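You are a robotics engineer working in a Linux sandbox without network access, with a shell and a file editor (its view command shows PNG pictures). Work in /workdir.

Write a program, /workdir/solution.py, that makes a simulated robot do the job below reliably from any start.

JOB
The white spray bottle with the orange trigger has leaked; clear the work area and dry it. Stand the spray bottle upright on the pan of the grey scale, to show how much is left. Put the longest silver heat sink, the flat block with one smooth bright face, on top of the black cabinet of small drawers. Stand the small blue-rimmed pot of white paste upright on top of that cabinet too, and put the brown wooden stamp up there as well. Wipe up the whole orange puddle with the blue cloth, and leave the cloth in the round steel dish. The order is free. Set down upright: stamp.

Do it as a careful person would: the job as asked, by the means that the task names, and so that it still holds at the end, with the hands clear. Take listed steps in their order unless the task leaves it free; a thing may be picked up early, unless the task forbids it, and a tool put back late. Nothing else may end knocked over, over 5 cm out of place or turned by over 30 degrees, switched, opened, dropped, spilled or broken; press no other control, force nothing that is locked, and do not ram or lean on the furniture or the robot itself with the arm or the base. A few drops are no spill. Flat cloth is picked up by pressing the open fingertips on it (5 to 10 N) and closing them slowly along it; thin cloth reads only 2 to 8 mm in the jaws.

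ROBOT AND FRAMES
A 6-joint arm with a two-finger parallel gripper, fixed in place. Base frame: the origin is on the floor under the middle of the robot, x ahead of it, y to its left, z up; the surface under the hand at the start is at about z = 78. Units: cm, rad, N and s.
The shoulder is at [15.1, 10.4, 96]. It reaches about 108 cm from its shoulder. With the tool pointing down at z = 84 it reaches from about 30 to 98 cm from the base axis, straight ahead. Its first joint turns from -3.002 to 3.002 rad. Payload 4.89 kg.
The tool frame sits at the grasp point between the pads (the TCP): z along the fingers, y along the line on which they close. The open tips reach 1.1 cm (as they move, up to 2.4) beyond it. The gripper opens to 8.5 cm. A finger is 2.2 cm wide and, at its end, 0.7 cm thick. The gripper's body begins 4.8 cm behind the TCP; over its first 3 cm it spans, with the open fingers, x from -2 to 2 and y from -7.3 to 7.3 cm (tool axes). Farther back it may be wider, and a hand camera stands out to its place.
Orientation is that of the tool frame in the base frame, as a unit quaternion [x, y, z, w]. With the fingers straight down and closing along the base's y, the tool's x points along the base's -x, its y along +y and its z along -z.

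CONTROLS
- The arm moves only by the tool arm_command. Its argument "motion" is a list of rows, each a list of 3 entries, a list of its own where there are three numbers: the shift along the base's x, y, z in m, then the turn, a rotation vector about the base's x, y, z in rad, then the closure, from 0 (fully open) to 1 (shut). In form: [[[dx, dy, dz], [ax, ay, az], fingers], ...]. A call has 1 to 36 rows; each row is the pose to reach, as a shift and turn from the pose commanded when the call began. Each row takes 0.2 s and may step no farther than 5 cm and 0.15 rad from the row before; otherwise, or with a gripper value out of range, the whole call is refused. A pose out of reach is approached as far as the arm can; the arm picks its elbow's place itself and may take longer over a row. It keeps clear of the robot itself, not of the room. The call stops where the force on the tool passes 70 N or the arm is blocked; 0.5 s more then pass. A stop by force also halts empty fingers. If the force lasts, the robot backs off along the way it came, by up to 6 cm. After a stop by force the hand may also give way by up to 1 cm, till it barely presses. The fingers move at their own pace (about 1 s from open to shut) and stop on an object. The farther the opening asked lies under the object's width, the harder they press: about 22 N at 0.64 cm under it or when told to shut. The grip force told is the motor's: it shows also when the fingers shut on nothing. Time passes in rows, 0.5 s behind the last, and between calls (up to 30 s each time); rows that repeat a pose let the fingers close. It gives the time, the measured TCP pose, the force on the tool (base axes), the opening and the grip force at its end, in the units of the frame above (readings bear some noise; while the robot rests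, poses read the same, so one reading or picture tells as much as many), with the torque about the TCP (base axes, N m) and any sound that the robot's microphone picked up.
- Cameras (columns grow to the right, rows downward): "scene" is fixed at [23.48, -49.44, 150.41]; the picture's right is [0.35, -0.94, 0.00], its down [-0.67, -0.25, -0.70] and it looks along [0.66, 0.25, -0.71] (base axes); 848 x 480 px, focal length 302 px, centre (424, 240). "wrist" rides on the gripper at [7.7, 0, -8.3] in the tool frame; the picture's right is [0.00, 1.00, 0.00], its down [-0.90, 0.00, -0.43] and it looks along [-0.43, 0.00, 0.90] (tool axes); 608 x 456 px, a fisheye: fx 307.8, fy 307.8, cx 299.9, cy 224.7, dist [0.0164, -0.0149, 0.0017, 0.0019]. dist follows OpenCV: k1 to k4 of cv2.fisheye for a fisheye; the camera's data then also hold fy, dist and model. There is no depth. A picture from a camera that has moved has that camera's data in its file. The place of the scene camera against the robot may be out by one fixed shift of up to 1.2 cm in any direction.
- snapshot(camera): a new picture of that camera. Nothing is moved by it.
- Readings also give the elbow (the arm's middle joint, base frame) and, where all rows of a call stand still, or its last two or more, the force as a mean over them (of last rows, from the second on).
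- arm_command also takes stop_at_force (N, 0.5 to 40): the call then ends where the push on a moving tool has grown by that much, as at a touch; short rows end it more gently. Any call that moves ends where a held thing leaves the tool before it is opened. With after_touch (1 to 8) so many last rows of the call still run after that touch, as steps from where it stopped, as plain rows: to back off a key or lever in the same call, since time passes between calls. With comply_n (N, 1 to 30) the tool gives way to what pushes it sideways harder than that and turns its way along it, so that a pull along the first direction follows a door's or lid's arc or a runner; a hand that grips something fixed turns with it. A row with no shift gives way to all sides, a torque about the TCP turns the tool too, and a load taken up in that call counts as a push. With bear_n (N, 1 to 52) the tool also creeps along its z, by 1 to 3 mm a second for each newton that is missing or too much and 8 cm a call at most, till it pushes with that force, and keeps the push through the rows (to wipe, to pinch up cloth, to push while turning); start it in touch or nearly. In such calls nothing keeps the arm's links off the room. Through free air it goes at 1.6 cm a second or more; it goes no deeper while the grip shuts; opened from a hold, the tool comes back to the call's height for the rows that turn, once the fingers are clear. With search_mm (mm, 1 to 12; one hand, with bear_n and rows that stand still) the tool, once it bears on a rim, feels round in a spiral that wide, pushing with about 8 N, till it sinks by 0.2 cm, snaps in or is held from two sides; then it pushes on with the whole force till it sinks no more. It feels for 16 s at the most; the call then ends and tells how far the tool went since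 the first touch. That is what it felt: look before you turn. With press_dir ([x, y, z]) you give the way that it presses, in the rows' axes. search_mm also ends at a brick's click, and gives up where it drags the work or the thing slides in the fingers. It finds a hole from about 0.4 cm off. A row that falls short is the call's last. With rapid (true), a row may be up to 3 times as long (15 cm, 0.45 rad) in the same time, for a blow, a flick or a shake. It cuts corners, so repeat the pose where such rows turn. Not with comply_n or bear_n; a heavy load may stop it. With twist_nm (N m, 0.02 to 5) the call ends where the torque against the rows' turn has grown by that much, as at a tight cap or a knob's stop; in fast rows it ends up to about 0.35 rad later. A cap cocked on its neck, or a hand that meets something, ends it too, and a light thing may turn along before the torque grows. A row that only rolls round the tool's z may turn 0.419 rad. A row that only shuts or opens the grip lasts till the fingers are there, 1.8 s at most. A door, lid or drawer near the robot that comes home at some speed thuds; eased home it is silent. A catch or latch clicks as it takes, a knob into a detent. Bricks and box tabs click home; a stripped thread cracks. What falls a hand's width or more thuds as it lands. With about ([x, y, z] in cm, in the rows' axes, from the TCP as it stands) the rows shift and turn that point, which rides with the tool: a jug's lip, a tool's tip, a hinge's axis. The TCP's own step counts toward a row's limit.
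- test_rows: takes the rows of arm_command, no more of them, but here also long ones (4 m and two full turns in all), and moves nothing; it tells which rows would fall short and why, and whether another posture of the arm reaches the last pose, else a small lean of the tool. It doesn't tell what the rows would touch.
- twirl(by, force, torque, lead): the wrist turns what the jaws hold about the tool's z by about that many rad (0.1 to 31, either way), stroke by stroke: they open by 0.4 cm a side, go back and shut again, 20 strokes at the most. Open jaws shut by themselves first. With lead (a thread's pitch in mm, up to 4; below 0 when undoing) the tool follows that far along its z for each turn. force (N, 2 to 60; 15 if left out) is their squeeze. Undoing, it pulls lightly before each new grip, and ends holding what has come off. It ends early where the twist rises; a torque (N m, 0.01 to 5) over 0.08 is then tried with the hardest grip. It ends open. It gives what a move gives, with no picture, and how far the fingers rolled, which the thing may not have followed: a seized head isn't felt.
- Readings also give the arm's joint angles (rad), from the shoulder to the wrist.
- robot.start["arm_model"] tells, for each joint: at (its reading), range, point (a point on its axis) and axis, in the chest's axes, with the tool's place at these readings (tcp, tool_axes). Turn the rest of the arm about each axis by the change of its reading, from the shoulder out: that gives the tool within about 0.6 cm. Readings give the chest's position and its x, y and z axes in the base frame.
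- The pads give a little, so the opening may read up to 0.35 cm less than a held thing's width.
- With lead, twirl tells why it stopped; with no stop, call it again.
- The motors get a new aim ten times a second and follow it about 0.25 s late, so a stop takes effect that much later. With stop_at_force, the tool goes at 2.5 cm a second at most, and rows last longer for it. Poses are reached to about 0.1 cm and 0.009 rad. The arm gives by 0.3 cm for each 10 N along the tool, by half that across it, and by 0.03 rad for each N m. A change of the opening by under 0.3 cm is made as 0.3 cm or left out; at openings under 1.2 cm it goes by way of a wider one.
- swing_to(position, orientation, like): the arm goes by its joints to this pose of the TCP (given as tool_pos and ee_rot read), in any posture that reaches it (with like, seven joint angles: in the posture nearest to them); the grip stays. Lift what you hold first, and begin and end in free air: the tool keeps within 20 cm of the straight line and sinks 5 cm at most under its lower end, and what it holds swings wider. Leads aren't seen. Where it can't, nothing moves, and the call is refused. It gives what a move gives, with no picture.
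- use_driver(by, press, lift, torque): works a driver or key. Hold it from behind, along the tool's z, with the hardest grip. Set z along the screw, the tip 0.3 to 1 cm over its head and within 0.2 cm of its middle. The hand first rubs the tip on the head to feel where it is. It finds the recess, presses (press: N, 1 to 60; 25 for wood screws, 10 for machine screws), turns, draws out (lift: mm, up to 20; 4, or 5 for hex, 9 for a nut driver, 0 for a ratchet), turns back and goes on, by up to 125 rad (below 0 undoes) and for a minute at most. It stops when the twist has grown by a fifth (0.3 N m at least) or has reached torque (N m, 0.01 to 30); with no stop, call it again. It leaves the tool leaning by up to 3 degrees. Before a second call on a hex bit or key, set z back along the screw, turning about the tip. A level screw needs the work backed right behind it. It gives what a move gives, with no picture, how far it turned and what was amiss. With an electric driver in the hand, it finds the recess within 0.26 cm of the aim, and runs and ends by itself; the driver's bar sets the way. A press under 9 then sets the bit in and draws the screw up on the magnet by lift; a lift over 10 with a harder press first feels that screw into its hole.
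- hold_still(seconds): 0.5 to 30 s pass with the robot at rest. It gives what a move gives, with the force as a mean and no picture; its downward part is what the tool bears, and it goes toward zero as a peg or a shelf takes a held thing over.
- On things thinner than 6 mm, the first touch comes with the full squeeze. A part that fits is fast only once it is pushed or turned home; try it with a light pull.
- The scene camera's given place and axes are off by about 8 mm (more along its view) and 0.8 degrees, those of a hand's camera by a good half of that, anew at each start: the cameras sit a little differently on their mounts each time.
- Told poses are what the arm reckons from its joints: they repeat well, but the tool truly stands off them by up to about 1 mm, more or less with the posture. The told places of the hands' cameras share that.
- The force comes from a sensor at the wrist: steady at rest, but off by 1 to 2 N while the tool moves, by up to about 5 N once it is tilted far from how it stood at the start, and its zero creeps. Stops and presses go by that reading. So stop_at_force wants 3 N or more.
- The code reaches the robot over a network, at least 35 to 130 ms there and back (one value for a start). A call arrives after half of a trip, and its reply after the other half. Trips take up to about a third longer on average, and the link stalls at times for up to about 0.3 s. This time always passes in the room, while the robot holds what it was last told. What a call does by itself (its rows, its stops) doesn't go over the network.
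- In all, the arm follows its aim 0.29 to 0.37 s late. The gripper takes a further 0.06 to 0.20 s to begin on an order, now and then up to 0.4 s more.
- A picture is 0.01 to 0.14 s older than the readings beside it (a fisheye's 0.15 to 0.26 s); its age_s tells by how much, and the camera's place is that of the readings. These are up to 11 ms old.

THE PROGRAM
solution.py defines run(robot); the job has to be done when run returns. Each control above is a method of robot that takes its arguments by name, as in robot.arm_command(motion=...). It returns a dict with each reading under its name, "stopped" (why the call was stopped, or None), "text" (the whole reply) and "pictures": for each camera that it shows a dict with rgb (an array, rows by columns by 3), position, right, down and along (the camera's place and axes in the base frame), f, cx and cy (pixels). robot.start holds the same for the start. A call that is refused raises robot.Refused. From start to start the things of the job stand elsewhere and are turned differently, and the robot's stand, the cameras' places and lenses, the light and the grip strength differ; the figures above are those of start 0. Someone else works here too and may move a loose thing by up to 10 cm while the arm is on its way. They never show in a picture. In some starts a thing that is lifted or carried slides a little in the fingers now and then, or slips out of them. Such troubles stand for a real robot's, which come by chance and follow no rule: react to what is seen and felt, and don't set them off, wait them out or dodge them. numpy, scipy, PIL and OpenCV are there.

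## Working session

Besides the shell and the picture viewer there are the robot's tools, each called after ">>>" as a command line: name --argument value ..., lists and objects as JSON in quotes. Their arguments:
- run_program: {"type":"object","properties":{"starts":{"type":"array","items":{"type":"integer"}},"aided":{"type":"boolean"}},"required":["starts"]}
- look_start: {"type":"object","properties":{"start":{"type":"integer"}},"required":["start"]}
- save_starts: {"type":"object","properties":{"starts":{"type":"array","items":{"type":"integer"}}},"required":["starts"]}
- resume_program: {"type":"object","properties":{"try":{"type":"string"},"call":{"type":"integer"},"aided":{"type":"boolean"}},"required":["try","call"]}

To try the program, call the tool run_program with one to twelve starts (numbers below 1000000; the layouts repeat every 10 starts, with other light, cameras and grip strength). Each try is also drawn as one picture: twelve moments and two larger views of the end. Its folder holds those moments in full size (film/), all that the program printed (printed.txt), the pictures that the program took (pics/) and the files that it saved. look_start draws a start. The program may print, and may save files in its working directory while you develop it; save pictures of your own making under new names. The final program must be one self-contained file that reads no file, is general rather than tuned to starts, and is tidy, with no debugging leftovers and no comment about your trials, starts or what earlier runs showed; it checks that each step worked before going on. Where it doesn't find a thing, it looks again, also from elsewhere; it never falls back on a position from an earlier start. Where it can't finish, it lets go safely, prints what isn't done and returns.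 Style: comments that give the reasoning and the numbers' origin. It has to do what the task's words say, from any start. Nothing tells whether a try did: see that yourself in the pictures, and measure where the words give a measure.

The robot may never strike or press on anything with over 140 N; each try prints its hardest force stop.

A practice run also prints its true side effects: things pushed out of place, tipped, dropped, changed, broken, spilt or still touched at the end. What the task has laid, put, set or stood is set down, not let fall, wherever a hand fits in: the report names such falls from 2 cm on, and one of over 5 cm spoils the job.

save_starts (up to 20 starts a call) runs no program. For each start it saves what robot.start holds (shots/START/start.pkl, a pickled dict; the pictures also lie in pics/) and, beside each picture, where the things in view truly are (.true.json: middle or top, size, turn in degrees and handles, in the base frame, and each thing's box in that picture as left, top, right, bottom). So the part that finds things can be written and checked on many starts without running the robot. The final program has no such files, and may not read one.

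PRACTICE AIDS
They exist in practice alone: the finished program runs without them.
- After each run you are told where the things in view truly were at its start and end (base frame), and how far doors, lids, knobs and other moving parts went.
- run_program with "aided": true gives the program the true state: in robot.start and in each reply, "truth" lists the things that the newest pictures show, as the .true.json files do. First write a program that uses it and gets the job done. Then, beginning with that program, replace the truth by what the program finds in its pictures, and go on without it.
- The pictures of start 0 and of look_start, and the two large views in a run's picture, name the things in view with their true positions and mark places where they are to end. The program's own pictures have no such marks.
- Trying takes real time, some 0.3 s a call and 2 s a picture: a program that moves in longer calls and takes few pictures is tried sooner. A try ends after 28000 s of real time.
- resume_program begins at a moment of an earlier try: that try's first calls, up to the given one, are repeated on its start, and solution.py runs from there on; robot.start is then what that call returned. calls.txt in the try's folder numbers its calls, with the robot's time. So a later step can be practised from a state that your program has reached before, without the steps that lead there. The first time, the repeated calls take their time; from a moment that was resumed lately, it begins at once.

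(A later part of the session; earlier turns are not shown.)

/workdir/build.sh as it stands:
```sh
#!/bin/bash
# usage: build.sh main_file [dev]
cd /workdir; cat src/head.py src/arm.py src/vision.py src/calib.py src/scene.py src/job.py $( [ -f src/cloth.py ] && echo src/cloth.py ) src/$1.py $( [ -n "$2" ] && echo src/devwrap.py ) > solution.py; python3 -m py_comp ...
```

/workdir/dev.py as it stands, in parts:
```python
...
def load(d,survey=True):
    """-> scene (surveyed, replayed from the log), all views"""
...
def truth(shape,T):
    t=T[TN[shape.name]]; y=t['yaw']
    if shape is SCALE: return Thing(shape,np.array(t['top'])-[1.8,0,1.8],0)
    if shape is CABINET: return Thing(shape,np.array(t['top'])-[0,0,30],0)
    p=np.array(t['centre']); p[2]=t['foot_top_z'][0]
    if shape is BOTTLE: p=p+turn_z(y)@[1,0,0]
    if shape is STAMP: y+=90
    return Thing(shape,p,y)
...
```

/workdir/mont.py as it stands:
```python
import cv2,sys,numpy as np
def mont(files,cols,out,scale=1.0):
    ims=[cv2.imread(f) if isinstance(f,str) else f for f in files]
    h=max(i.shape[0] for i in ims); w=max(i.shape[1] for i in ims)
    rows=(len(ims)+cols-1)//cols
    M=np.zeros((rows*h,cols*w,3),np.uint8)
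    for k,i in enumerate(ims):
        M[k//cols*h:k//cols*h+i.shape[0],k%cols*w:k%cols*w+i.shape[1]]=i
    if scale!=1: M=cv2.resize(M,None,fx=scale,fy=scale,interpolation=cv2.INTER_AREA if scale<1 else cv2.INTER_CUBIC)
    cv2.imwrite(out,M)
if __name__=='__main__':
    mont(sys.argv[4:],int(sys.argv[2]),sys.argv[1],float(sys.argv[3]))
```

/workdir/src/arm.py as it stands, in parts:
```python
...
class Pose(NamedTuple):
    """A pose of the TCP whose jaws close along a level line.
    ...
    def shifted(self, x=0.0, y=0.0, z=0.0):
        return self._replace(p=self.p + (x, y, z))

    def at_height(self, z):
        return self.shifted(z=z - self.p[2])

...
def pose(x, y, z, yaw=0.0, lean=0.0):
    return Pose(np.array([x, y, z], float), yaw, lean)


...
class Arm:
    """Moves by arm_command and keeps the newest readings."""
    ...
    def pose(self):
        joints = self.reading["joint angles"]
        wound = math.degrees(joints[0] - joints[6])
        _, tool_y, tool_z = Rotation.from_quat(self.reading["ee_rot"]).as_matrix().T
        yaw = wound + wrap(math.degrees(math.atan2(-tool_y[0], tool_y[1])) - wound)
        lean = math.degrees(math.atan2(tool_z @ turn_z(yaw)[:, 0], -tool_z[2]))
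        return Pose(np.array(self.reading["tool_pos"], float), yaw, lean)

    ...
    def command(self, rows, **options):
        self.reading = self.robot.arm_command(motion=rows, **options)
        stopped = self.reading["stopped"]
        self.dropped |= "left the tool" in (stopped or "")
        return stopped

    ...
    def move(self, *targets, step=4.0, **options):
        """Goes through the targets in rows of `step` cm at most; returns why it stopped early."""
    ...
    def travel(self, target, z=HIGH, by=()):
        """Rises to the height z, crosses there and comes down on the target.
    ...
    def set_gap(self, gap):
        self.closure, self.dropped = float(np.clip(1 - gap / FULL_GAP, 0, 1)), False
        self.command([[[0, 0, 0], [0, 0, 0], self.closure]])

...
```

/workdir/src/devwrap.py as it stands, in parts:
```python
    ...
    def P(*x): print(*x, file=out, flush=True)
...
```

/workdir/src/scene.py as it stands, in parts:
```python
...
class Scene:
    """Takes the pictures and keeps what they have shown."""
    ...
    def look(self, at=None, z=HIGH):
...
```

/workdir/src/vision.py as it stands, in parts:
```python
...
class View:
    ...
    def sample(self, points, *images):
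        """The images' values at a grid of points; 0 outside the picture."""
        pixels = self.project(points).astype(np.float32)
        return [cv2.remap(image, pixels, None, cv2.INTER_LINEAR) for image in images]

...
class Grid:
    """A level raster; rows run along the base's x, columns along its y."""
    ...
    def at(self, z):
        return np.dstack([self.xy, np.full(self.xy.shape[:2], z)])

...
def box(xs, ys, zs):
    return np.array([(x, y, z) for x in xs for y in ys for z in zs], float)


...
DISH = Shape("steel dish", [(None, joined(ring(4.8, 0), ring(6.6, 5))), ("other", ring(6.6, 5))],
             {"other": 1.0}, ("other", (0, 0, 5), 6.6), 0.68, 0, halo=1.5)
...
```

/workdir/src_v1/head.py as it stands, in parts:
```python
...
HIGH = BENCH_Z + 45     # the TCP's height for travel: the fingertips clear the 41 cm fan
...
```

>>> run_program --starts '[12,17,20,25,26,29]' --aided true

```text
start 12: the program ran to its end; ended at 307 s after 160 calls; force stops 0; side effects: none; picture: runs/013_start12/film.png
truly, at the start (base frame, cm): bench cleaner bottle middle [31.4, -16.7, 89.2], turned -46.0 degrees; parts scale pan top [61.8, -36.0, 79.8], turned -90.0 degrees; long heat sink middle [48.4, -17.3, 79.4], turned 163.0 degrees; small parts cabinet top top [84.0, 2.0, 108.0], turned -90.0 degrees; thermal paste pot middle [65.0, 20.6, 79.7], turned -136.0 degrees; rubber stamp middle [63.5, 34.5, 81.3], turned -90.0 degrees; microfibre cloth middle [38.1, 34.9, 78.3], its own corners [[21.6, 51.9, 78.3], [21.3, 19.5, 78.4], [53.6, 18.7, 78.3], [53.8, 51.0, 78.5]], 100% lying open; steel dish middle [31.6, -39.0, 80.5], turned -86.0 degrees; bench cleaner bottle trigger middle [29.3, -14.5, 96.0], turned to -0.0 degrees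 (shut 0.0, open 20.0)
truly, at the end (base frame, cm): bench cleaner bottle middle [60.6, -36.1, 91.0], turned 0.0 degrees; long heat sink middle [83.1, 2.3, 109.4], turned -179.0 degrees; small parts cabinet top top [84.0, 2.0, 108.0], turned -90.0 degrees; thermal paste pot middle [82.8, -10.7, 109.7], turned -135.0 degrees; rubber stamp middle [82.7, 15.2, 111.3], turned -92.0 degrees; microfibre cloth middle [32.8, -38.6, 82.5], its own corners [[21.6, -37.0, 82.5], [29.3, -42.6, 78.7], [28.2, -38.5, 78.7], [33.0, -37.4, 79.5]], 16% lying open; steel dish middle [31.6, -39.0, 80.5], turned -86.0 degrees; bench cleaner bottle trigger middle [57.6, -36.1, 97.8], turned to -0.0 degrees (shut 0.0, open 20.0)
truly, parts that move: bench cleaner bottle trigger turns from 0 (shut) to 20 (open) degrees: -0 at the start, -0 to -0 on the way, -0 at the end; desk fan vanes turns from 0 (shut) to 180 (open) degrees: 0 at the start, 0 to 0 on the way, 0 at the end; top left small parts cabinet drawer slides from 0 (shut) to 125 (open) mm: 0 at the start, 0 to 0 on the way, 0 at the end; top second small parts cabinet drawer slides from 0 (shut) to 125 (open) mm: 0 at the start, 0 to 0 on the way, 0 at the end; second left small parts cabinet drawer slides from 0 (shut) to 125 (open) mm: 0 at the start, 0 to 0 on the way, 0 at the end; second second small parts cabinet drawer slides from 0 (shut) to 125 (open) mm: 0 at the start, 0 to 0 on the way, 0 at the end; third left small parts cabinet drawer slides from 0 (shut) to 125 (open) mm: 0 at the start, 0 to 0 on the way, 0 at the end; top third small parts cabinet drawer slides from 0 (shut) to 125 (open) mm: 0 at the start, 0 to 0 on the way, 0 at the end

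start 17: the program ran to its end; ended at 325 s after 160 calls; force stops 0; side effects: none; picture: runs/013_start17/film.png
truly, at the start (base frame, cm): bench cleaner bottle middle [31.2, -19.6, 89.2], turned 58.0 degrees; parts scale pan top [61.8, -36.0, 79.8], turned -90.0 degrees; long heat sink middle [43.6, -22.1, 79.4], turned 168.0 degrees; small parts cabinet top top [84.0, 2.0, 108.0], turned -90.0 degrees; thermal paste pot middle [39.1, 14.4, 79.7], turned 7.0 degrees; rubber stamp middle [63.5, 34.5, 81.3], turned -90.0 degrees; microfibre cloth middle [38.1, 34.9, 78.3], its own corners [[21.6, 51.9, 78.3], [21.3, 19.5, 78.4], [53.6, 18.7, 78.3], [53.8, 51.0, 78.5]], 100% lying open; steel dish middle [33.7, -42.1, 80.5], turned -154.0 degrees; bench cleaner bottle trigger middle [29.5, -22.2, 96.0], turned to -0.0 degrees (shut 0.0, open 20.0)
truly, at the end (base frame, cm): bench cleaner bottle middle [60.6, -36.1, 91.0], turned 0.0 degrees; long heat sink middle [83.2, 1.8, 109.4], turned 0.0 degrees; small parts cabinet top top [84.0, 2.0, 108.0], turned -90.0 degrees; thermal paste pot middle [82.7, -11.2, 109.7], turned 22.0 degrees; rubber stamp middle [82.8, 14.9, 111.3], turned -90.0 degrees; microfibre cloth middle [34.7, -40.8, 82.3], its own corners [[25.8, -42.8, 84.6], [26.0, -43.4, 83.1], [32.5, -44.3, 78.7], [28.8, -42.6, 80.1]], 15% lying open; steel dish middle [33.7, -41.5, 80.5], turned -153.0 degrees; bench cleaner bottle trigger middle [57.6, -36.1, 97.8], turned to -0.0 degrees (shut 0.0, open 20.0)
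truly, parts that move: bench cleaner bottle trigger turns from 0 (shut) to 20 (open) degrees: -0 at the start, -0 to -0 on the way, -0 at the end; desk fan vanes turns from 0 (shut) to 180 (open) degrees: 0 at the start, 0 to 0 on the way, 0 at the end; top left small parts cabinet drawer slides from 0 (shut) to 125 (open) mm: 0 at the start, 0 to 0 on the way, 0 at the end; top second small parts cabinet drawer slides from 0 (shut) to 125 (open) mm: 0 at the start, 0 to 0 on the way, 0 at the end; second left small parts cabinet drawer slides from 0 (shut) to 125 (open) mm: 0 at the start, 0 to 0 on the way, 0 at the end; second second small parts cabinet drawer slides from 0 (shut) to 125 (open) mm: 0 at the start, 0 to 0 on the way, 0 at the end; third left small parts cabinet drawer slides from 0 (shut) to 125 (open) mm: 0 at the start, 0 to 0 on the way, 0 at the end; top third small parts cabinet drawer slides from 0 (shut) to 125 (open) mm: 0 at the start, 0 to 0 on the way, 0 at the end

start 20: the program ran to its end; ended at 312 s after 160 calls; force stops 0; side effects: none; picture: runs/013_start20/film.png
truly, at the start (base frame, cm): bench cleaner bottle middle [48.5, -5.0, 89.2], turned 47.0 degrees; parts scale pan top [71.8, -31.0, 79.8], turned -90.0 degrees; long heat sink middle [61.3, -5.5, 79.4], turned -5.0 degrees; small parts cabinet top top [94.0, 7.0, 108.0], turned -90.0 degrees; thermal paste pot middle [67.6, 14.6, 79.7], turned 129.0 degrees; rubber stamp middle [73.5, 39.5, 81.3], turned -90.0 degrees; microfibre cloth middle [48.1, 39.9, 78.3], its own corners [[31.6, 56.9, 78.3], [31.3, 24.5, 78.4], [63.6, 23.7, 78.3], [63.8, 56.0, 78.5]], 100% lying open; steel dish middle [40.9, -34.4, 80.5], turned -131.0 degrees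; bench cleaner bottle trigger middle [46.4, -7.3, 96.0], turned to -0.0 degrees (shut 0.0, open 20.0)
truly, at the end (base frame, cm): bench cleaner bottle middle [70.4, -30.8, 91.0], turned 0.0 degrees; parts scale pan top [71.8, -31.0, 79.8], turned -90.0 degrees; long heat sink middle [93.2, 7.5, 109.4], turned -180.0 degrees; small parts cabinet top top [94.0, 7.0, 108.0], turned -90.0 degrees; thermal paste pot middle [92.7, -5.5, 109.7], turned 129.0 degrees; rubber stamp middle [92.6, 20.5, 111.3], turned -145.0 degrees; microfibre cloth middle [41.0, -34.2, 82.5], its own corners [[32.1, -29.5, 80.5], [34.2, -39.9, 78.9], [36.4, -35.4, 78.7], [39.2, -32.8, 79.7]], 16% lying open; steel dish middle [40.9, -34.4, 80.5], turned -131.0 degrees; bench cleaner bottle trigger middle [67.3, -30.8, 97.8], turned to -0.0 degrees (shut 0.0, open 20.0)
truly, parts that move: bench cleaner bottle trigger turns from 0 (shut) to 20 (open) degrees: -0 at the start, -0 to -0 on the way, -0 at the end; desk fan vanes turns from 0 (shut) to 180 (open) degrees: 0 at the start, 0 to 0 on the way, 0 at the end; top left small parts cabinet drawer slides from 0 (shut) to 125 (open) mm: 0 at the start, 0 to 0 on the way, 0 at the end; top second small parts cabinet drawer slides from 0 (shut) to 125 (open) mm: 0 at the start, 0 to 0 on the way, 0 at the end; second left small parts cabinet drawer slides from 0 (shut) to 125 (open) mm: 0 at the start, 0 to 0 on the way, 0 at the end; second second small parts cabinet drawer slides from 0 (shut) to 125 (open) mm: 0 at the start, 0 to 0 on the way, 0 at the end; top third small parts cabinet drawer slides from 0 (shut) to 125 (open) mm: 0 at the start, 0 to 0 on the way, 0 at the end; top right small parts cabinet drawer slides from 0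 (shut) to 125 (open) mm: 0 at the start, 0 to 0 on the way, 0 at the end

start 25: the program ran to its end; ended at 314 s after 160 calls; force stops 0; side effects: none; picture: runs/013_start25/film.png
truly, at the start (base frame, cm): bench cleaner bottle middle [40.9, -24.2, 89.2], turned -3.0 degrees; parts scale pan top [71.8, -41.0, 79.8], turned -90.0 degrees; long heat sink middle [59.9, -19.3, 79.4], turned -94.0 degrees; small parts cabinet top top [94.0, -3.0, 108.0], turned -90.0 degrees; thermal paste pot middle [72.9, 20.3, 79.7], turned 104.0 degrees; rubber stamp middle [73.5, 29.5, 81.3], turned -90.0 degrees; microfibre cloth middle [48.1, 29.9, 78.3], its own corners [[31.6, 46.8, 78.3], [31.3, 14.5, 78.4], [63.6, 13.7, 78.3], [63.8, 45.9, 78.5]], 100% lying open; steel dish middle [48.0, -44.4, 80.5], turned -24.0 degrees; bench cleaner bottle trigger middle [37.9, -24.0, 96.0], turned to -0.0 degrees (shut 0.0, open 20.0)
truly, at the end (base frame, cm): bench cleaner bottle middle [70.3, -41.0, 91.0], turned 0.0 degrees; long heat sink middle [93.1, -3.1, 109.4], turned 0.0 degrees; thermal paste pot middle [92.8, -16.1, 109.7], turned 59.0 degrees; microfibre cloth middle [47.7, -44.4, 82.4], its own corners [[40.4, -37.6, 78.3], [38.9, -50.8, 79.9], [42.9, -43.7, 80.6], [43.0, -44.7, 82.5]], 18% lying open; steel dish middle [48.0, -44.4, 80.5], turned -24.0 degrees; bench cleaner bottle trigger middle [67.2, -41.1, 97.8], turned to -0.0 degrees (shut 0.0, open 20.0)
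truly, parts that move: bench cleaner bottle trigger turns from 0 (shut) to 20 (open) degrees: -0 at the start, -0 to -0 on the way, -0 at the end; desk fan vanes turns from 0 (shut) to 180 (open) degrees: 0 at the start, 0 to 0 on the way, 0 at the end; top left small parts cabinet drawer slides from 0 (shut) to 125 (open) mm: 0 at the start, 0 to 0 on the way, 0 at the end; second left small parts cabinet drawer slides from 0 (shut) to 125 (open) mm: 0 at the start, 0 to 0 on the way, 0 at the end; top second small parts cabinet drawer slides from 0 (shut) to 125 (open) mm: 0 at the start, 0 to 0 on the way, 0 at the end; top third small parts cabinet drawer slides from 0 (shut) to 125 (open) mm: 0 at the start, 0 to 0 on the way, 0 at the end; top right small parts cabinet drawer slides from 0 (shut) to 125 (open) mm: 0 at the start, 0 to 0 on the way, 0 at the end; second second small parts cabinet drawer slides from 0 (shut) to 125 (open) mm: 0 at the start, 0 to 0 on the way, 0 at the end

start 26: the program ran to its end; ended at 304 s after 159 calls; force stops 0; side effects: none; picture: runs/013_start26/film.png
truly, at the start (base frame, cm): bench cleaner bottle middle [42.4, -14.2, 89.2], turned -107.0 degrees; parts scale pan top [71.8, -36.0, 79.8], turned -90.0 degrees; long heat sink middle [61.3, -4.3, 79.4], turned -86.0 degrees; small parts cabinet top top [94.0, 2.0, 108.0], turned -90.0 degrees; thermal paste pot middle [80.1, 7.1, 79.7], turned -20.0 degrees; rubber stamp middle [73.5, 34.5, 81.3], turned -90.0 degrees; microfibre cloth middle [48.1, 34.9, 78.3], its own corners [[31.6, 51.8, 78.3], [31.3, 19.5, 78.4], [63.6, 18.7, 78.3], [63.8, 50.9, 78.5]], 100% lying open; steel dish middle [42.2, -42.3, 80.5], turned 118.0 degrees
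truly, at the end (base frame, cm): bench cleaner bottle middle [72.5, -36.1, 91.0], turned -180.0 degrees; parts scale pan top [71.8, -36.0, 79.8], turned -90.0 degrees; long heat sink middle [93.1, 1.8, 109.4], turned 0.0 degrees; small parts cabinet top top [94.0, 2.0, 108.0], turned -90.0 degrees; thermal paste pot middle [92.8, -11.1, 109.7], turned -19.0 degrees; rubber stamp middle [92.8, 14.8, 111.3], turned -118.0 degrees; microfibre cloth middle [43.2, -42.1, 82.3], its own corners [[35.3, -42.0, 83.5], [35.4, -43.0, 83.7], [40.1, -40.7, 78.7], [38.6, -44.2, 78.7]], 16% lying open; steel dish middle [42.2, -42.3, 80.5], turned 118.0 degrees
truly, parts that move: bench cleaner bottle trigger turns from 0 (shut) to 20 (open) degrees: -0 at the start, -0 to -0 on the way, -0 at the end; desk fan vanes turns from 0 (shut) to 180 (open) degrees: 0 at the start, 0 to 0 on the way, 0 at the end; top left small parts cabinet drawer slides from 0 (shut) to 125 (open) mm: 0 at the start, 0 to 0 on the way, 0 at the end; top second small parts cabinet drawer slides from 0 (shut) to 125 (open) mm: 0 at the start, 0 to 0 on the way, 0 at the end; second left small parts cabinet drawer slides from 0 (shut) to 125 (open) mm: 0 at the start, 0 to 0 on the way, 0 at the end; top third small parts cabinet drawer slides from 0 (shut) to 125 (open) mm: 0 at the start, 0 to 0 on the way, 0 at the end; top right small parts cabinet drawer slides from 0 (shut) to 125 (open) mm: 0 at the start, 0 to 0 on the way, 0 at the end; second third small parts cabinet drawer slides from 0 (shut) to 125 (open) mm: 0 at the start, 0 to 0 on the way, 0 at the end

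start 29: the program ran to its end; ended at 301 s after 160 calls; force stops 0; side effects: none; picture: runs/013_start29/film.png
truly, at the start (base frame, cm): bench cleaner bottle middle [45.7, -16.0, 89.2], turned -21.0 degrees; parts scale pan top [71.8, -36.0, 79.8], turned -90.0 degrees; long heat sink middle [60.4, -15.0, 79.4], turned 34.0 degrees; small parts cabinet top top [94.0, 2.0, 108.0], turned -90.0 degrees; thermal paste pot middle [78.4, 8.1, 79.7], turned -148.0 degrees; rubber stamp middle [73.5, 34.5, 81.3], turned -90.0 degrees; microfibre cloth middle [48.1, 34.9, 78.3], its own corners [[31.6, 51.8, 78.3], [31.3, 19.5, 78.4], [63.6, 18.7, 78.3], [63.8, 50.9, 78.5]], 100% lying open; steel dish middle [45.8, -43.5, 80.5], turned 123.0 degrees
truly, at the end (base frame, cm): bench cleaner bottle middle [70.3, -36.1, 91.0], turned 0.0 degrees; parts scale pan top [71.8, -36.0, 79.8], turned -90.0 degrees; long heat sink middle [93.2, 1.9, 109.4], turned 0.0 degrees; small parts cabinet top top [94.0, 2.0, 108.0], turned -90.0 degrees; thermal paste pot middle [92.8, -11.0, 109.7], turned -148.0 degrees; rubber stamp middle [92.7, 14.9, 111.3], turned -119.0 degrees; microfibre cloth middle [46.5, -43.0, 82.1], its own corners [[39.3, -34.9, 81.2], [37.5, -44.6, 80.2], [43.3, -43.2, 78.7], [42.7, -43.2, 79.4]], 17% lying open; steel dish middle [45.8, -43.5, 80.5], turned 123.0 degrees; bench cleaner bottle trigger middle [67.3, -36.1, 97.8], turned to -0.0 degrees (shut 0.0, open 20.0)
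truly, parts that move: bench cleaner bottle trigger turns from 0 (shut) to 20 (open) degrees: -0 at the start, -0 to -0 on the way, -0 at the end; desk fan vanes turns from 0 (shut) to 180 (open) degrees: 0 at the start, 0 to 0 on the way, 0 at the end; top left small parts cabinet drawer slides from 0 (shut) to 125 (open) mm: 0 at the start, 0 to 0 on the way, 0 at the end; top second small parts cabinet drawer slides from 0 (shut) to 125 (open) mm: 0 at the start, 0 to 0 on the way, 0 at the end; second left small parts cabinet drawer slides from 0 (shut) to 125 (open) mm: 0 at the start, 0 to 0 on the way, 0 at the end; top third small parts cabinet drawer slides from 0 (shut) to 125 (open) mm: 0 at the start, 0 to 0 on the way, 0 at the end; top right small parts cabinet drawer slides from 0 (shut) to 125 (open) mm: 0 at the start, 0 to 0 on the way, 0 at the end; second third small parts cabinet drawer slides from 0 (shut) to 125 (open) mm: 0 at the start, 0 to 0 on the way, 0 at the end
```

```bash
cd /workdir; for s in 12 17 20 25 26 29; do echo == $s; grep -E "AHEAD|  cloth|  wet|stowed" runs/013_start$s/log.txt | cut -c1-150;  grep CLOTH runs/013_start$s/log.txt | tail -1; done; sed -n '/  cloth/,$p' runs/013_start20/log.txt | grep -v view | cut -c1-100 | head -50
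python3 - <<'E'
from dev import *
ims=[]
for s in (12,17,20,25,26,29):
    sc,V=load(f'013_start{s}',False); d=truth(DISH,V[-1].T)
    L=[v for v in V if 'find_cloth' in v.tag][-1]; g=Grid(box((-16,16),(-16,16),(0,))+np.array(L.T['microfibre cloth']['centre']),.125)
    col=[L.sample(g.at(79),L.rgb)[0][...,::-1]]
    for v in V[-3:-1]:
        g=Grid(box((-16,16),(-16,16),(0,))+d.p,.125); col.append(v.sample(g.at(83),v.rgb)[0][...,::-1])
    ims.append(np.vstack([c[:255,:255] for c in col]))
mont(ims,6,'v/a.png',1)
E
```

```text
== 12
AHEAD 0
  cloth [38.2 34.7] area 895.9375 spread 19.2 [23.58976936 18.75084305] [54.58976936 51.25084305] wet 32.625
  cloth [41.7 35. ] area 302.6875 spread 12.5 [30.58976936 23.00084305] [53.83976936 44.00084305] wet 32.625
  wet 32.4375 [42.12445144  2.06972551]
  wet 0.0 
  stowed 145.9375 [np.float64(33.6875), np.float64(18.4375), np.float64(6.375), np.float64(0.0)]
  CLOTH [1.2 0.4 2. ] top 87.7 [(10.2, 82.5), (4.3, 78.7), (3.4, 78.7), (2.1, 79.5)]
== 17
AHEAD 0
  cloth [38.  34.4] area 897.4375 spread 19.3 [23.56069374 18.49948883] [54.56069374 50.99948883] wet 32.4375
  cloth [43.5 33.8] area 339.5 spread 13.2 [31.81069374 23.24948883] [55.06069374 44.99948883] wet 32.4375
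  wet 27.5 [42.06864829  1.94267065]
  wet 0.0 
  stowed 133.5 [np.float64(32.6875), np.float64(16.8125), np.float64(5.125), np.float64(0.0)]
  CLOTH [1.  0.7 1.8] top 87.2 [(8.0, 84.6), (7.9, 83.1), (3.0, 78.7), (5.0, 80.1)]
== 20
AHEAD 1.5
  cloth [47.7 39.8] area 900.0 spread 19.3 [33.23757362 23.81534195] [64.23757362 56.56534195] wet 33.0
  cloth [50.9 39.5] area 309.625 spread 13.7 [40.98757362 28.06534195] [62.23757362 52.31534195] wet 33.0
  wet 31.3125 [52.06192492  7.06334594]
  wet 0.0 
  stowed 148.4375 [np.float64(39.25), np.float64(22.6875), np.float64(8.625), np.float64(0.4375)]
  CLOTH [0.1 0.2 2. ] top 87.9 [(10.1, 80.5), (8.7, 78.9), (4.6, 78.7), (2.3, 79.7)]
== 25
AHEAD 1.5
  cloth [47.8 29.8] area 866.0625 spread 19.0 [33.99999237 13.5       ] [64.24999237 46.25      ] wet 32.0
  cloth [50.7 30.7] area 285.6875 spread 12.1 [39.99999237 20.5       ] [61.74999237 40.        ] wet 32.0
  wet 32.0625 [52.0087643 -3.0662768]
  wet 0.0 
  stowed 152.5625 [np.float64(44.75), np.float64(25.1875), np.float64(6.375), np.float64(0.125)]
  CLOTH [-0.3  0.   1.9] top 87.1 [(10.2, 78.3), (11.1, 79.9), (5.1, 80.6), (5.0, 82.5)]
== 26
AHEAD 0
  cloth [48.6 34.7] area 900.5 spread 19.3 [34.07485199 18.72590637] [64.57485199 51.22590637] wet 32.6875
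  cloth [51.3 34.5] area 311.3125 spread 14.0 [41.32485199 23.47590637] [62.57485199 47.72590637] wet 32.6875
  wet 27.375 [52.05030861  2.02499313]
  wet 0.0 
  stowed 111.0625 [np.float64(28.0), np.float64(14.875), np.float64(5.625), np.float64(0.0)]
  CLOTH [1.  0.2 1.8] top 86.9 [(6.9, 83.5), (6.8, 83.7), (2.6, 78.7), (4.1, 78.7)]
== 29
AHEAD 0
  cloth [47.3 35. ] area 901.125 spread 19.4 [32.99999237 18.75      ] [64.49999237 51.5       ] wet 32.0625
  cloth [51.1 35.6] area 280.5 spread 11.9 [39.24999237 23.75      ] [62.49999237 44.25      ] wet 32.0625
  wet 29.125 [52.07831855  2.19313305]
  wet 0.0 
  stowed 159.625 [np.float64(41.8125), np.float64(23.0625), np.float64(10.5625), np.float64(0.125)]
  CLOTH [0.7 0.5 1.6] top 87.3 [(10.8, 81.2), (8.4, 80.2), (2.5, 78.7), (3.1, 79.4)]
  cloth [47.7 39.8] area 900.0 spread 19.3 [33.23757362 23.81534195] [64.23757362 56.56534195] wet 3
#107 204s set_gap<pinch<gather [39.6, 49.7, 123.0] Fz 0.1 gap 8.51  
#108 206s travel<pinch<gather [47.8, 39.8, 88.0] Fz 0.2 gap 8.51  
#109 212s pinch<gather [47.7, 39.8, 79.4] Fz 2.4 gap 8.51 STOP stopped in row 25: the force on the t
#110 218s pinch<gather [47.8, 39.8, 80.7] Fz 7.7 gap 0.76  
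#111 220s pinch<gather [47.6, 39.8, 107.8] Fz -0.5 gap 0.76  
#112 223s travel<gather [38.7, 39.8, 97.9] Fz -0.4 gap 0.76  
#113 226s gather [58.8, 39.8, 82.0] Fz 0.2 gap 0.76  
#114 228s set_gap<gather [58.8, 39.8, 82.0] Fz 0.2 gap 8.47  
#115 229s gather [58.7, 39.8, 90.1] Fz -0.1 gap 8.47  
#116 233s travel<look_at<find_cloth [40.8, 29.8, 122.9] Fz 0.2 gap 8.47  
  TRUE microfibre cloth [48.1, 39.9, 78.3] -> [52.4, 39.8, 79.7] yaw None tilt None 83.0
#119 236s travel<look_at<find_cloth [40.7, 49.8, 123.0] Fz 0.2 gap 8.47  
  cloth [50.9 39.5] area 309.625 spread 13.7 [40.98757362 28.06534195] [62.23757362 52.31534195] wet
#122 238s set_gap<pinch [40.7, 49.8, 123.0] Fz -0.1 gap 8.47  
#123 241s travel<pinch [52.4, 39.5, 88.0] Fz 0.3 gap 8.47  
#124 246s pinch [52.4, 39.6, 80.7] Fz 4.1 gap 8.55 STOP stopped in row 22: the force on the tool cha
#125 252s pinch [52.4, 39.7, 81.9] Fz 8.5 gap 2.01  
#126 254s pinch [52.3, 39.4, 107.6] Fz -0.6 gap 1.98  
#127 256s travel<look_past<dry [58.2, 23.3, 108.0] Fz -0.5 gap 1.98  
  TRUE microfibre cloth [52.4, 39.8, 79.7] -> [58.1, 23.2, 104.9] yaw None tilt None 111.2
#130 260s travel<look_past<dry [58.1, -8.9, 108.0] Fz -0.5 gap 1.98  
  TRUE microfibre cloth [58.1, 23.2, 104.9] -> [58.0, -8.9, 104.8] yaw None tilt None 111.1
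  wet 31.3125 [52.06192492  7.06334594]
#133 264s travel<wipe<dry [55.4, 7.1, 94.0] Fz -0.2 gap 1.98  
#134 266s wipe<dry [55.3, 7.0, 85.0] Fz 0.5 gap 1.98  
#135 268s wipe<dry [55.4, 7.0, 83.0] Fz 2.8 gap 1.98 STOP stopped in row 8: the force on the tool ch
#136 276s wipe<dry [52.5, 7.7, 82.1] Fz 6.8 gap 1.98  
#137 277s wipe<dry [51.9, 7.1, 82.1] Fz 7.5 gap 1.98  
#138 280s wipe<dry [51.9, 7.1, 107.9] Fz -0.7 gap 1.98  
#139 282s travel<look_past<dry [58.1, 23.0, 107.9] Fz -0.7 gap 1.98  
  TRUE microfibre cloth [58.0, -8.9, 104.8] -> [58.1, 22.9, 104.7] yaw None tilt None 111.1
#142 287s travel<look_past<dry [58.0, -8.8, 108.0] Fz -0.3 gap 1.98  
  TRUE microfibre cloth [58.1, 22.9, 104.7] -> [58.0, -8.9, 104.8] yaw None tilt None 111.2
  wet 0.0 
#145 290s travel<look_past<stow [47.1, -18.1, 108.0] Fz -0.8 gap 1.98  
  TRUE microfibre cloth [58.0, -8.9, 104.8] -> [47.1, -18.2, 104.8] yaw None tilt None 111.2
  note steel dish [41.1, -34.1, 78.0] 0 0.91  
#148 294s travel<stow [41.0, -34.1, 98.0] Fz 0.2 gap 1.98  
#149 296s stow [41.1, -34.1, 88.1] Fz 0.2 gap 1.98  
#150 299s stow [41.1, -34.1, 83.3] Fz 4.8 gap 1.94 STOP stopped in row 13: the force on the tool cha
#151 301s set_gap<stow [41.1, -34.0, 83.4] Fz -0.4 gap 6.08  
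#152 303s stow [41.0, -34.1, 95.1] Fz -0.3 gap 6.08  
#153 304s set_gap<stow [41.0, -34.1, 95.1] Fz 0.2 gap 8.51  
#154 307s travel<look_at<stow [32.0, -44.1, 123.0] Fz 0.6 gap 8.51  
  TRUE microfibre cloth [47.1, -18.2, 104.8] -> [41.0, -34.2, 82.5] yaw None tilt None 87.9
  CLOTH [0.1 0.2 2. ] top 87.9 [(10.1, 80.5), (8.7, 78.9), (4.6, 78.7), (2.3, 79.7)]
#157 311s travel<look_at<stow [32.1, -24.1, 123.0] Fz 0.4 gap 8.51  
  CLOTH [0.1 0.2 2. ] top 87.9 [(10.1, 80.5), (8.7, 78.9), (4.6, 78.7), (2.3, 79.7)]
  stowed 148.4375 [np.float64(39.25), np.float64(22.6875), np.float64(8.625), np.float64(0.4375)]
```

View /workdir/v/a.png

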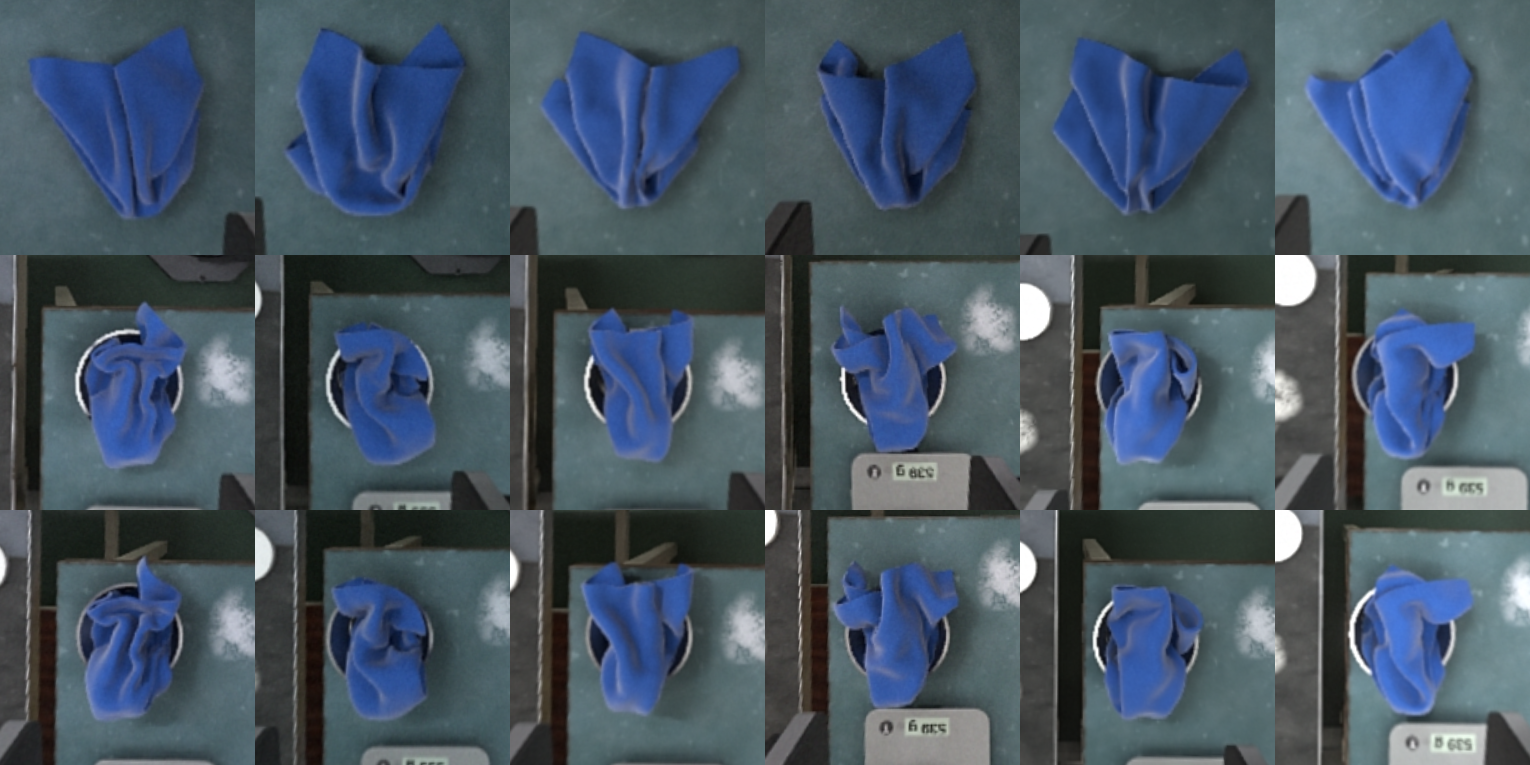

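```bash
cd /workdir && python3 - <<'E'
import pickle,numpy as np,json,glob
for s in (12,17,20,25,26,29):
    L=pickle.load(open(f'runs/013_start{s}/log.pkl','rb'))
    for tag in ('look_past<dry','look_past<stow'):
        r=[r for r in L['views'] if r['tag'].startswith(tag)][0]; t=[t for t in r['truth'] if 'cloth' in t['name']][0]; p=np.array(r['reading']['tool_pos'])
        print(s,tag[10:],(t['centre']-p).round(1).tolist(),(np.array(t['own_corners'])-p).round(0).astype(int).tolist())
print({k:v for k,v in t.items() if k!='own_corners'})
for f in sorted(glob.glob('shots/*/start.pkl')):
    print(f,round(pickle.load(open(f,'rb'))['pictures']['wrist']['f'],3),end='; ')
for d in sorted(glob.glob('runs/010*/log.pkl')): print(d[9:16],round(pickle.load(open(d,'rb'))['start']['pictures']['wrist']['f'],3),end='; ')
E
```

```text
12 dry [1.2, -0.1, -3.1] [[-10, 3, -8], [-6, -3, -12], [-4, 1, -9], [1, 0, -5]]
12 stow [1.3, -0.1, -3.1] [[-10, 2, -8], [-5, -3, -12], [-3, 0, -10], [1, 1, -5]]
17 dry [0.9, -0.1, -4.9] [[-11, -1, -10], [-10, -2, -7], [-2, -4, -13], [-6, -2, -12]]
17 stow [1.1, -0.0, -5.3] [[-11, 0, -10], [-10, 0, -8], [-2, -4, -14], [-6, -1, -12]]
20 dry [-0.1, -0.1, -3.1] [[-8, 3, -12], [-10, -4, -8], [-5, -2, -10], [-2, 0, -6]]
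20 stow [0.0, -0.1, -3.2] [[-9, 3, -12], [-10, -4, -8], [-5, -1, -11], [-2, 0, -6]]
25 dry [-0.2, -0.2, -3.5] [[-9, 1, -10], [-10, -4, -9], [-6, 1, -10], [-5, 1, -2]]
25 stow [-0.1, -0.3, -3.5] [[-9, 0, -10], [-9, -4, -10], [-6, 1, -11], [-5, 1, -2]]
26 dry [1.2, -0.0, -3.7] [[-8, 3, -12], [-8, -1, -9], [-4, 0, -9], [-3, -1, -5]]
26 stow [1.2, -0.2, -3.8] [[-7, 1, -13], [-7, 1, -8], [-3, 0, -10], [-4, -1, -5]]
29 dry [0.9, 0.2, -2.9] [[-8, 4, -8], [-10, -2, -5], [-4, 1, -12], [-2, 0, -5]]
29 stow [1.0, 0.2, -2.9] [[-7, 5, -8], [-10, -2, -5], [-3, 0, -13], [-3, 0, -4]]
{'name': 'microfibre cloth', 'centre': [52.8, -26.8, 105.1], 'corners': [[61.5, -24.6, 104.9], [46.6, -20.5, 101.6], [41.7, -28.5, 103.0], [61.6, -29.3, 104.7]], 'top_z': 110.4, 'lies_open': 0.15}
shots/0/start.pkl 307.8; shots/1/start.pkl 307.8; shots/10/start.pkl 307.8; shots/11/start.pkl 307.8; shots/12/start.pkl 307.8; shots/13/start.pkl 307.8; shots/14/start.pkl 307.8; shots/15/start.pkl 307.8; shots/16/start.pkl 307.8; shots/17/start.pkl 307.8; shots/18/start.pkl 307.8; shots/19/start.pkl 307.8; shots/2/start.pkl 307.8; shots/3/start.pkl 307.8; shots/4/start.pkl 307.8; shots/5/start.pkl 307.8; shots/6/start.pkl 307.8; shots/7/start.pkl 307.8; shots/8/start.pkl 307.8; shots/9/start.pkl 307.8; start12 307.8; start14 307.8; start15 307.8; start16 307.8; start17 307.8; start18 307.8; start19 307.8; start20 307.8; start21 307.8; start22 307.8; start23 307.8; start24 307.8; 
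```

```bash
cd /workdir && cat > src/exp2.py <<'E'
def run(robot):
    import os
    v = int(robot.start["pictures"]["wrist"]["rgb"].sum()) % 8
    try:
        for k in range(99):
            try: os.mkdir(f'/workdir/lock/{k}'); v = k; break
            except FileExistsError: pass
    except Exception as e: P('nolock', e)
    v = KEYS.get(int(robot.start["pictures"]["wrist"]["rgb"].sum()), v)
    arm = Arm(robot); scene = Scene(arm); P('VARIANT', v)
    T = {}
    def tr():
        for t in robot.snapshot(camera='wrist')['truth']: T[t['name']] = t
        return T
    arm.travel(pose(42, -30, HIGH)); tr(); arm.travel(pose(42, 30, HIGH)); tr()
    c = np.array(T['microfibre cloth']['centre']); c[2] = 78; d = np.array(T['steel dish']['centre']); d[2] = 78
    def cen(): 
        arm.move(arm.pose.at_height(105)); return np.append(tr()['microfibre cloth']['centre'][:2], 78)
    def rel(tag):
        t = tr()['microfibre cloth']; p = arm.pose.p
        P('REL', tag, 'gap', arm.gap, (t['centre'] - p).round(1).tolist(), (np.array(t['own_corners']) - p).round(0).astype(int).tolist(), (np.array(t['corners']) - p)[:, :2].round(0).astype(int).tolist())
    def pinch(p, yaw=0, z=104):
        at = Pose(np.array(p, float), yaw)
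        arm.move(at.at_height(max(90, arm.pose.p[2])), at.shifted(z=9)); arm.move(at.shifted(z=5), step=1, stop_at_force=6) or arm.move(at, step=0.4, stop_at_force=6)
        cl = [0] * 2 + np.linspace(0.1, 1, 10).tolist() + [1] * 2
        arm.command([[[0, 0, 0], [0, 0, 0], k] for k in cl], bear_n=8); arm.closure = 1
        arm.move(at.at_height(z), step=3); rel('pinch')
    def lay(pts, yaw=0):
        arm.move(*[Pose(c + p, yaw) for p in pts], step=2.5); arm.set_gap(8.5)
    base = [(-9, 0, 26), (-9, 0, 20), (-1, 0, 10), (11, 0, 4)]
    back = [(-9, 0, 26), (-9, 0, 20), (-1, 0, 10), (8, 0, 7), (8, 0, 11), (2, 0, 11), (-2, 0, 7)]
    path = [(0, 0, 20), (0, 0, 10)]
    if v in (0, 1, 4, 5, 7): pinch(c); lay(base)
    if v in (2, 3): pinch(c); lay(back)
    if v == 0: pinch(cen() + (-1, 0, 0)); path = [(8, 0, 24), (8, 0, 13), (4, 0, 10), (-1, 0, 8)]
    if v == 1: pinch(cen(), 90)
    if v == 2: pinch(cen())
    if v == 3: pinch(cen(), 90)
    if v == 4:
        pinch(cen(), 90); lay([(0, 8, 18), (0, 8, 13), (0, 2, 8), (0, -6, 5)], 90); pinch(cen(), 0)
    if v == 5:
        q = cen(); pinch(q + (6, 0, 0), 0, 90); arm.move(Pose(q + (0, 0, 11)), Pose(q + (-3, 0, 7)), step=2); arm.set_gap(8.5); pinch(cen())
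    if v == 7:
        pinch(cen()); arm.move(Pose(c + (0, 0, 8)), step=2); arm.move(Pose(c), step=.4, stop_at_force=5)
        arm.move(arm.pose._replace(yaw=-130), arm.pose._replace(yaw=-130).shifted(z=0), bear_n=8); arm.move(arm.pose.at_height(104)); rel('twist')
    if v == 6:
        pinch(c + (11, -11, 0), 45, 126); path = [(0, 0, 48), (0, 0, 40)] + [(2.5 * math.cos(t), 2.5 * math.sin(t), 36 - 26 * t / 12.6) for t in np.arange(0, 12.7, .6)] + [(0, 0, 10)]
    yaw = arm.pose.yaw
    if v != 6 and v != 7:
        arm.move(Pose(c + (2, 0, 8), yaw), step=3); arm.move(Pose(c + (2, 0, 0), yaw), step=.4, stop_at_force=5)
        arm.move(*[Pose(np.array([c[0] + 2 * math.cos(t), c[1] + 2 * math.sin(t), arm.pose.p[2]]), yaw) for t in np.arange(0, 6.3, .8)], step=1.6, bear_n=8)
        arm.move(arm.pose.at_height(104)); rel('wiped')
    if v == 7: yaw = -90
    top = 118 if v != 6 else 130
    if v == 6: yaw = 0; arm.move(pose(55, 10, 135)); top = 135; arm.move(pose(58, -30, 135))
    arm.move(arm.pose.at_height(top), Pose(d + (path[0][0], 0, top - 78), yaw)); rel('over')
    arm.move(*[Pose(d + p, yaw) for p in path], step=2)
    arm.move(Pose(d + (path[-1][0], 0, 3.5), yaw), step=0.5, stop_at_force=10)
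    arm.set_gap(6); arm.move(arm.pose.shifted(z=12), step=2)
    arm.set_gap(8.5)
    scene.look(Pose(d + (8, 0, 32)), 110); scene.look(Pose(d + (0, 20, 22)), 110)
    arm.travel(Pose(d + (0, 0, 13)), 100); arm.set_gap(3); arm.move(Pose(d + (0, 0, 3)), step=.5, stop_at_force=15); arm.move(Pose(d + (0, 0, 13)), step=2); arm.set_gap(8.5)
    scene.look(Pose(d + (8, 0, 32)), 110)


E
python3 - <<'E'
import pickle
K={int(pickle.load(open(f'/workdir/shots/{s}/start.pkl','rb'))['pictures']['wrist']['rgb'].sum()):k for k,s in enumerate((0,1,3,4,6,8,10,13))}
open('/workdir/src/exp2.py','a').write(f'KEYS = {K}\n')
E
mkdir -p lock; ./build.sh exp2 dev
```

```text
1239 solution.py
```

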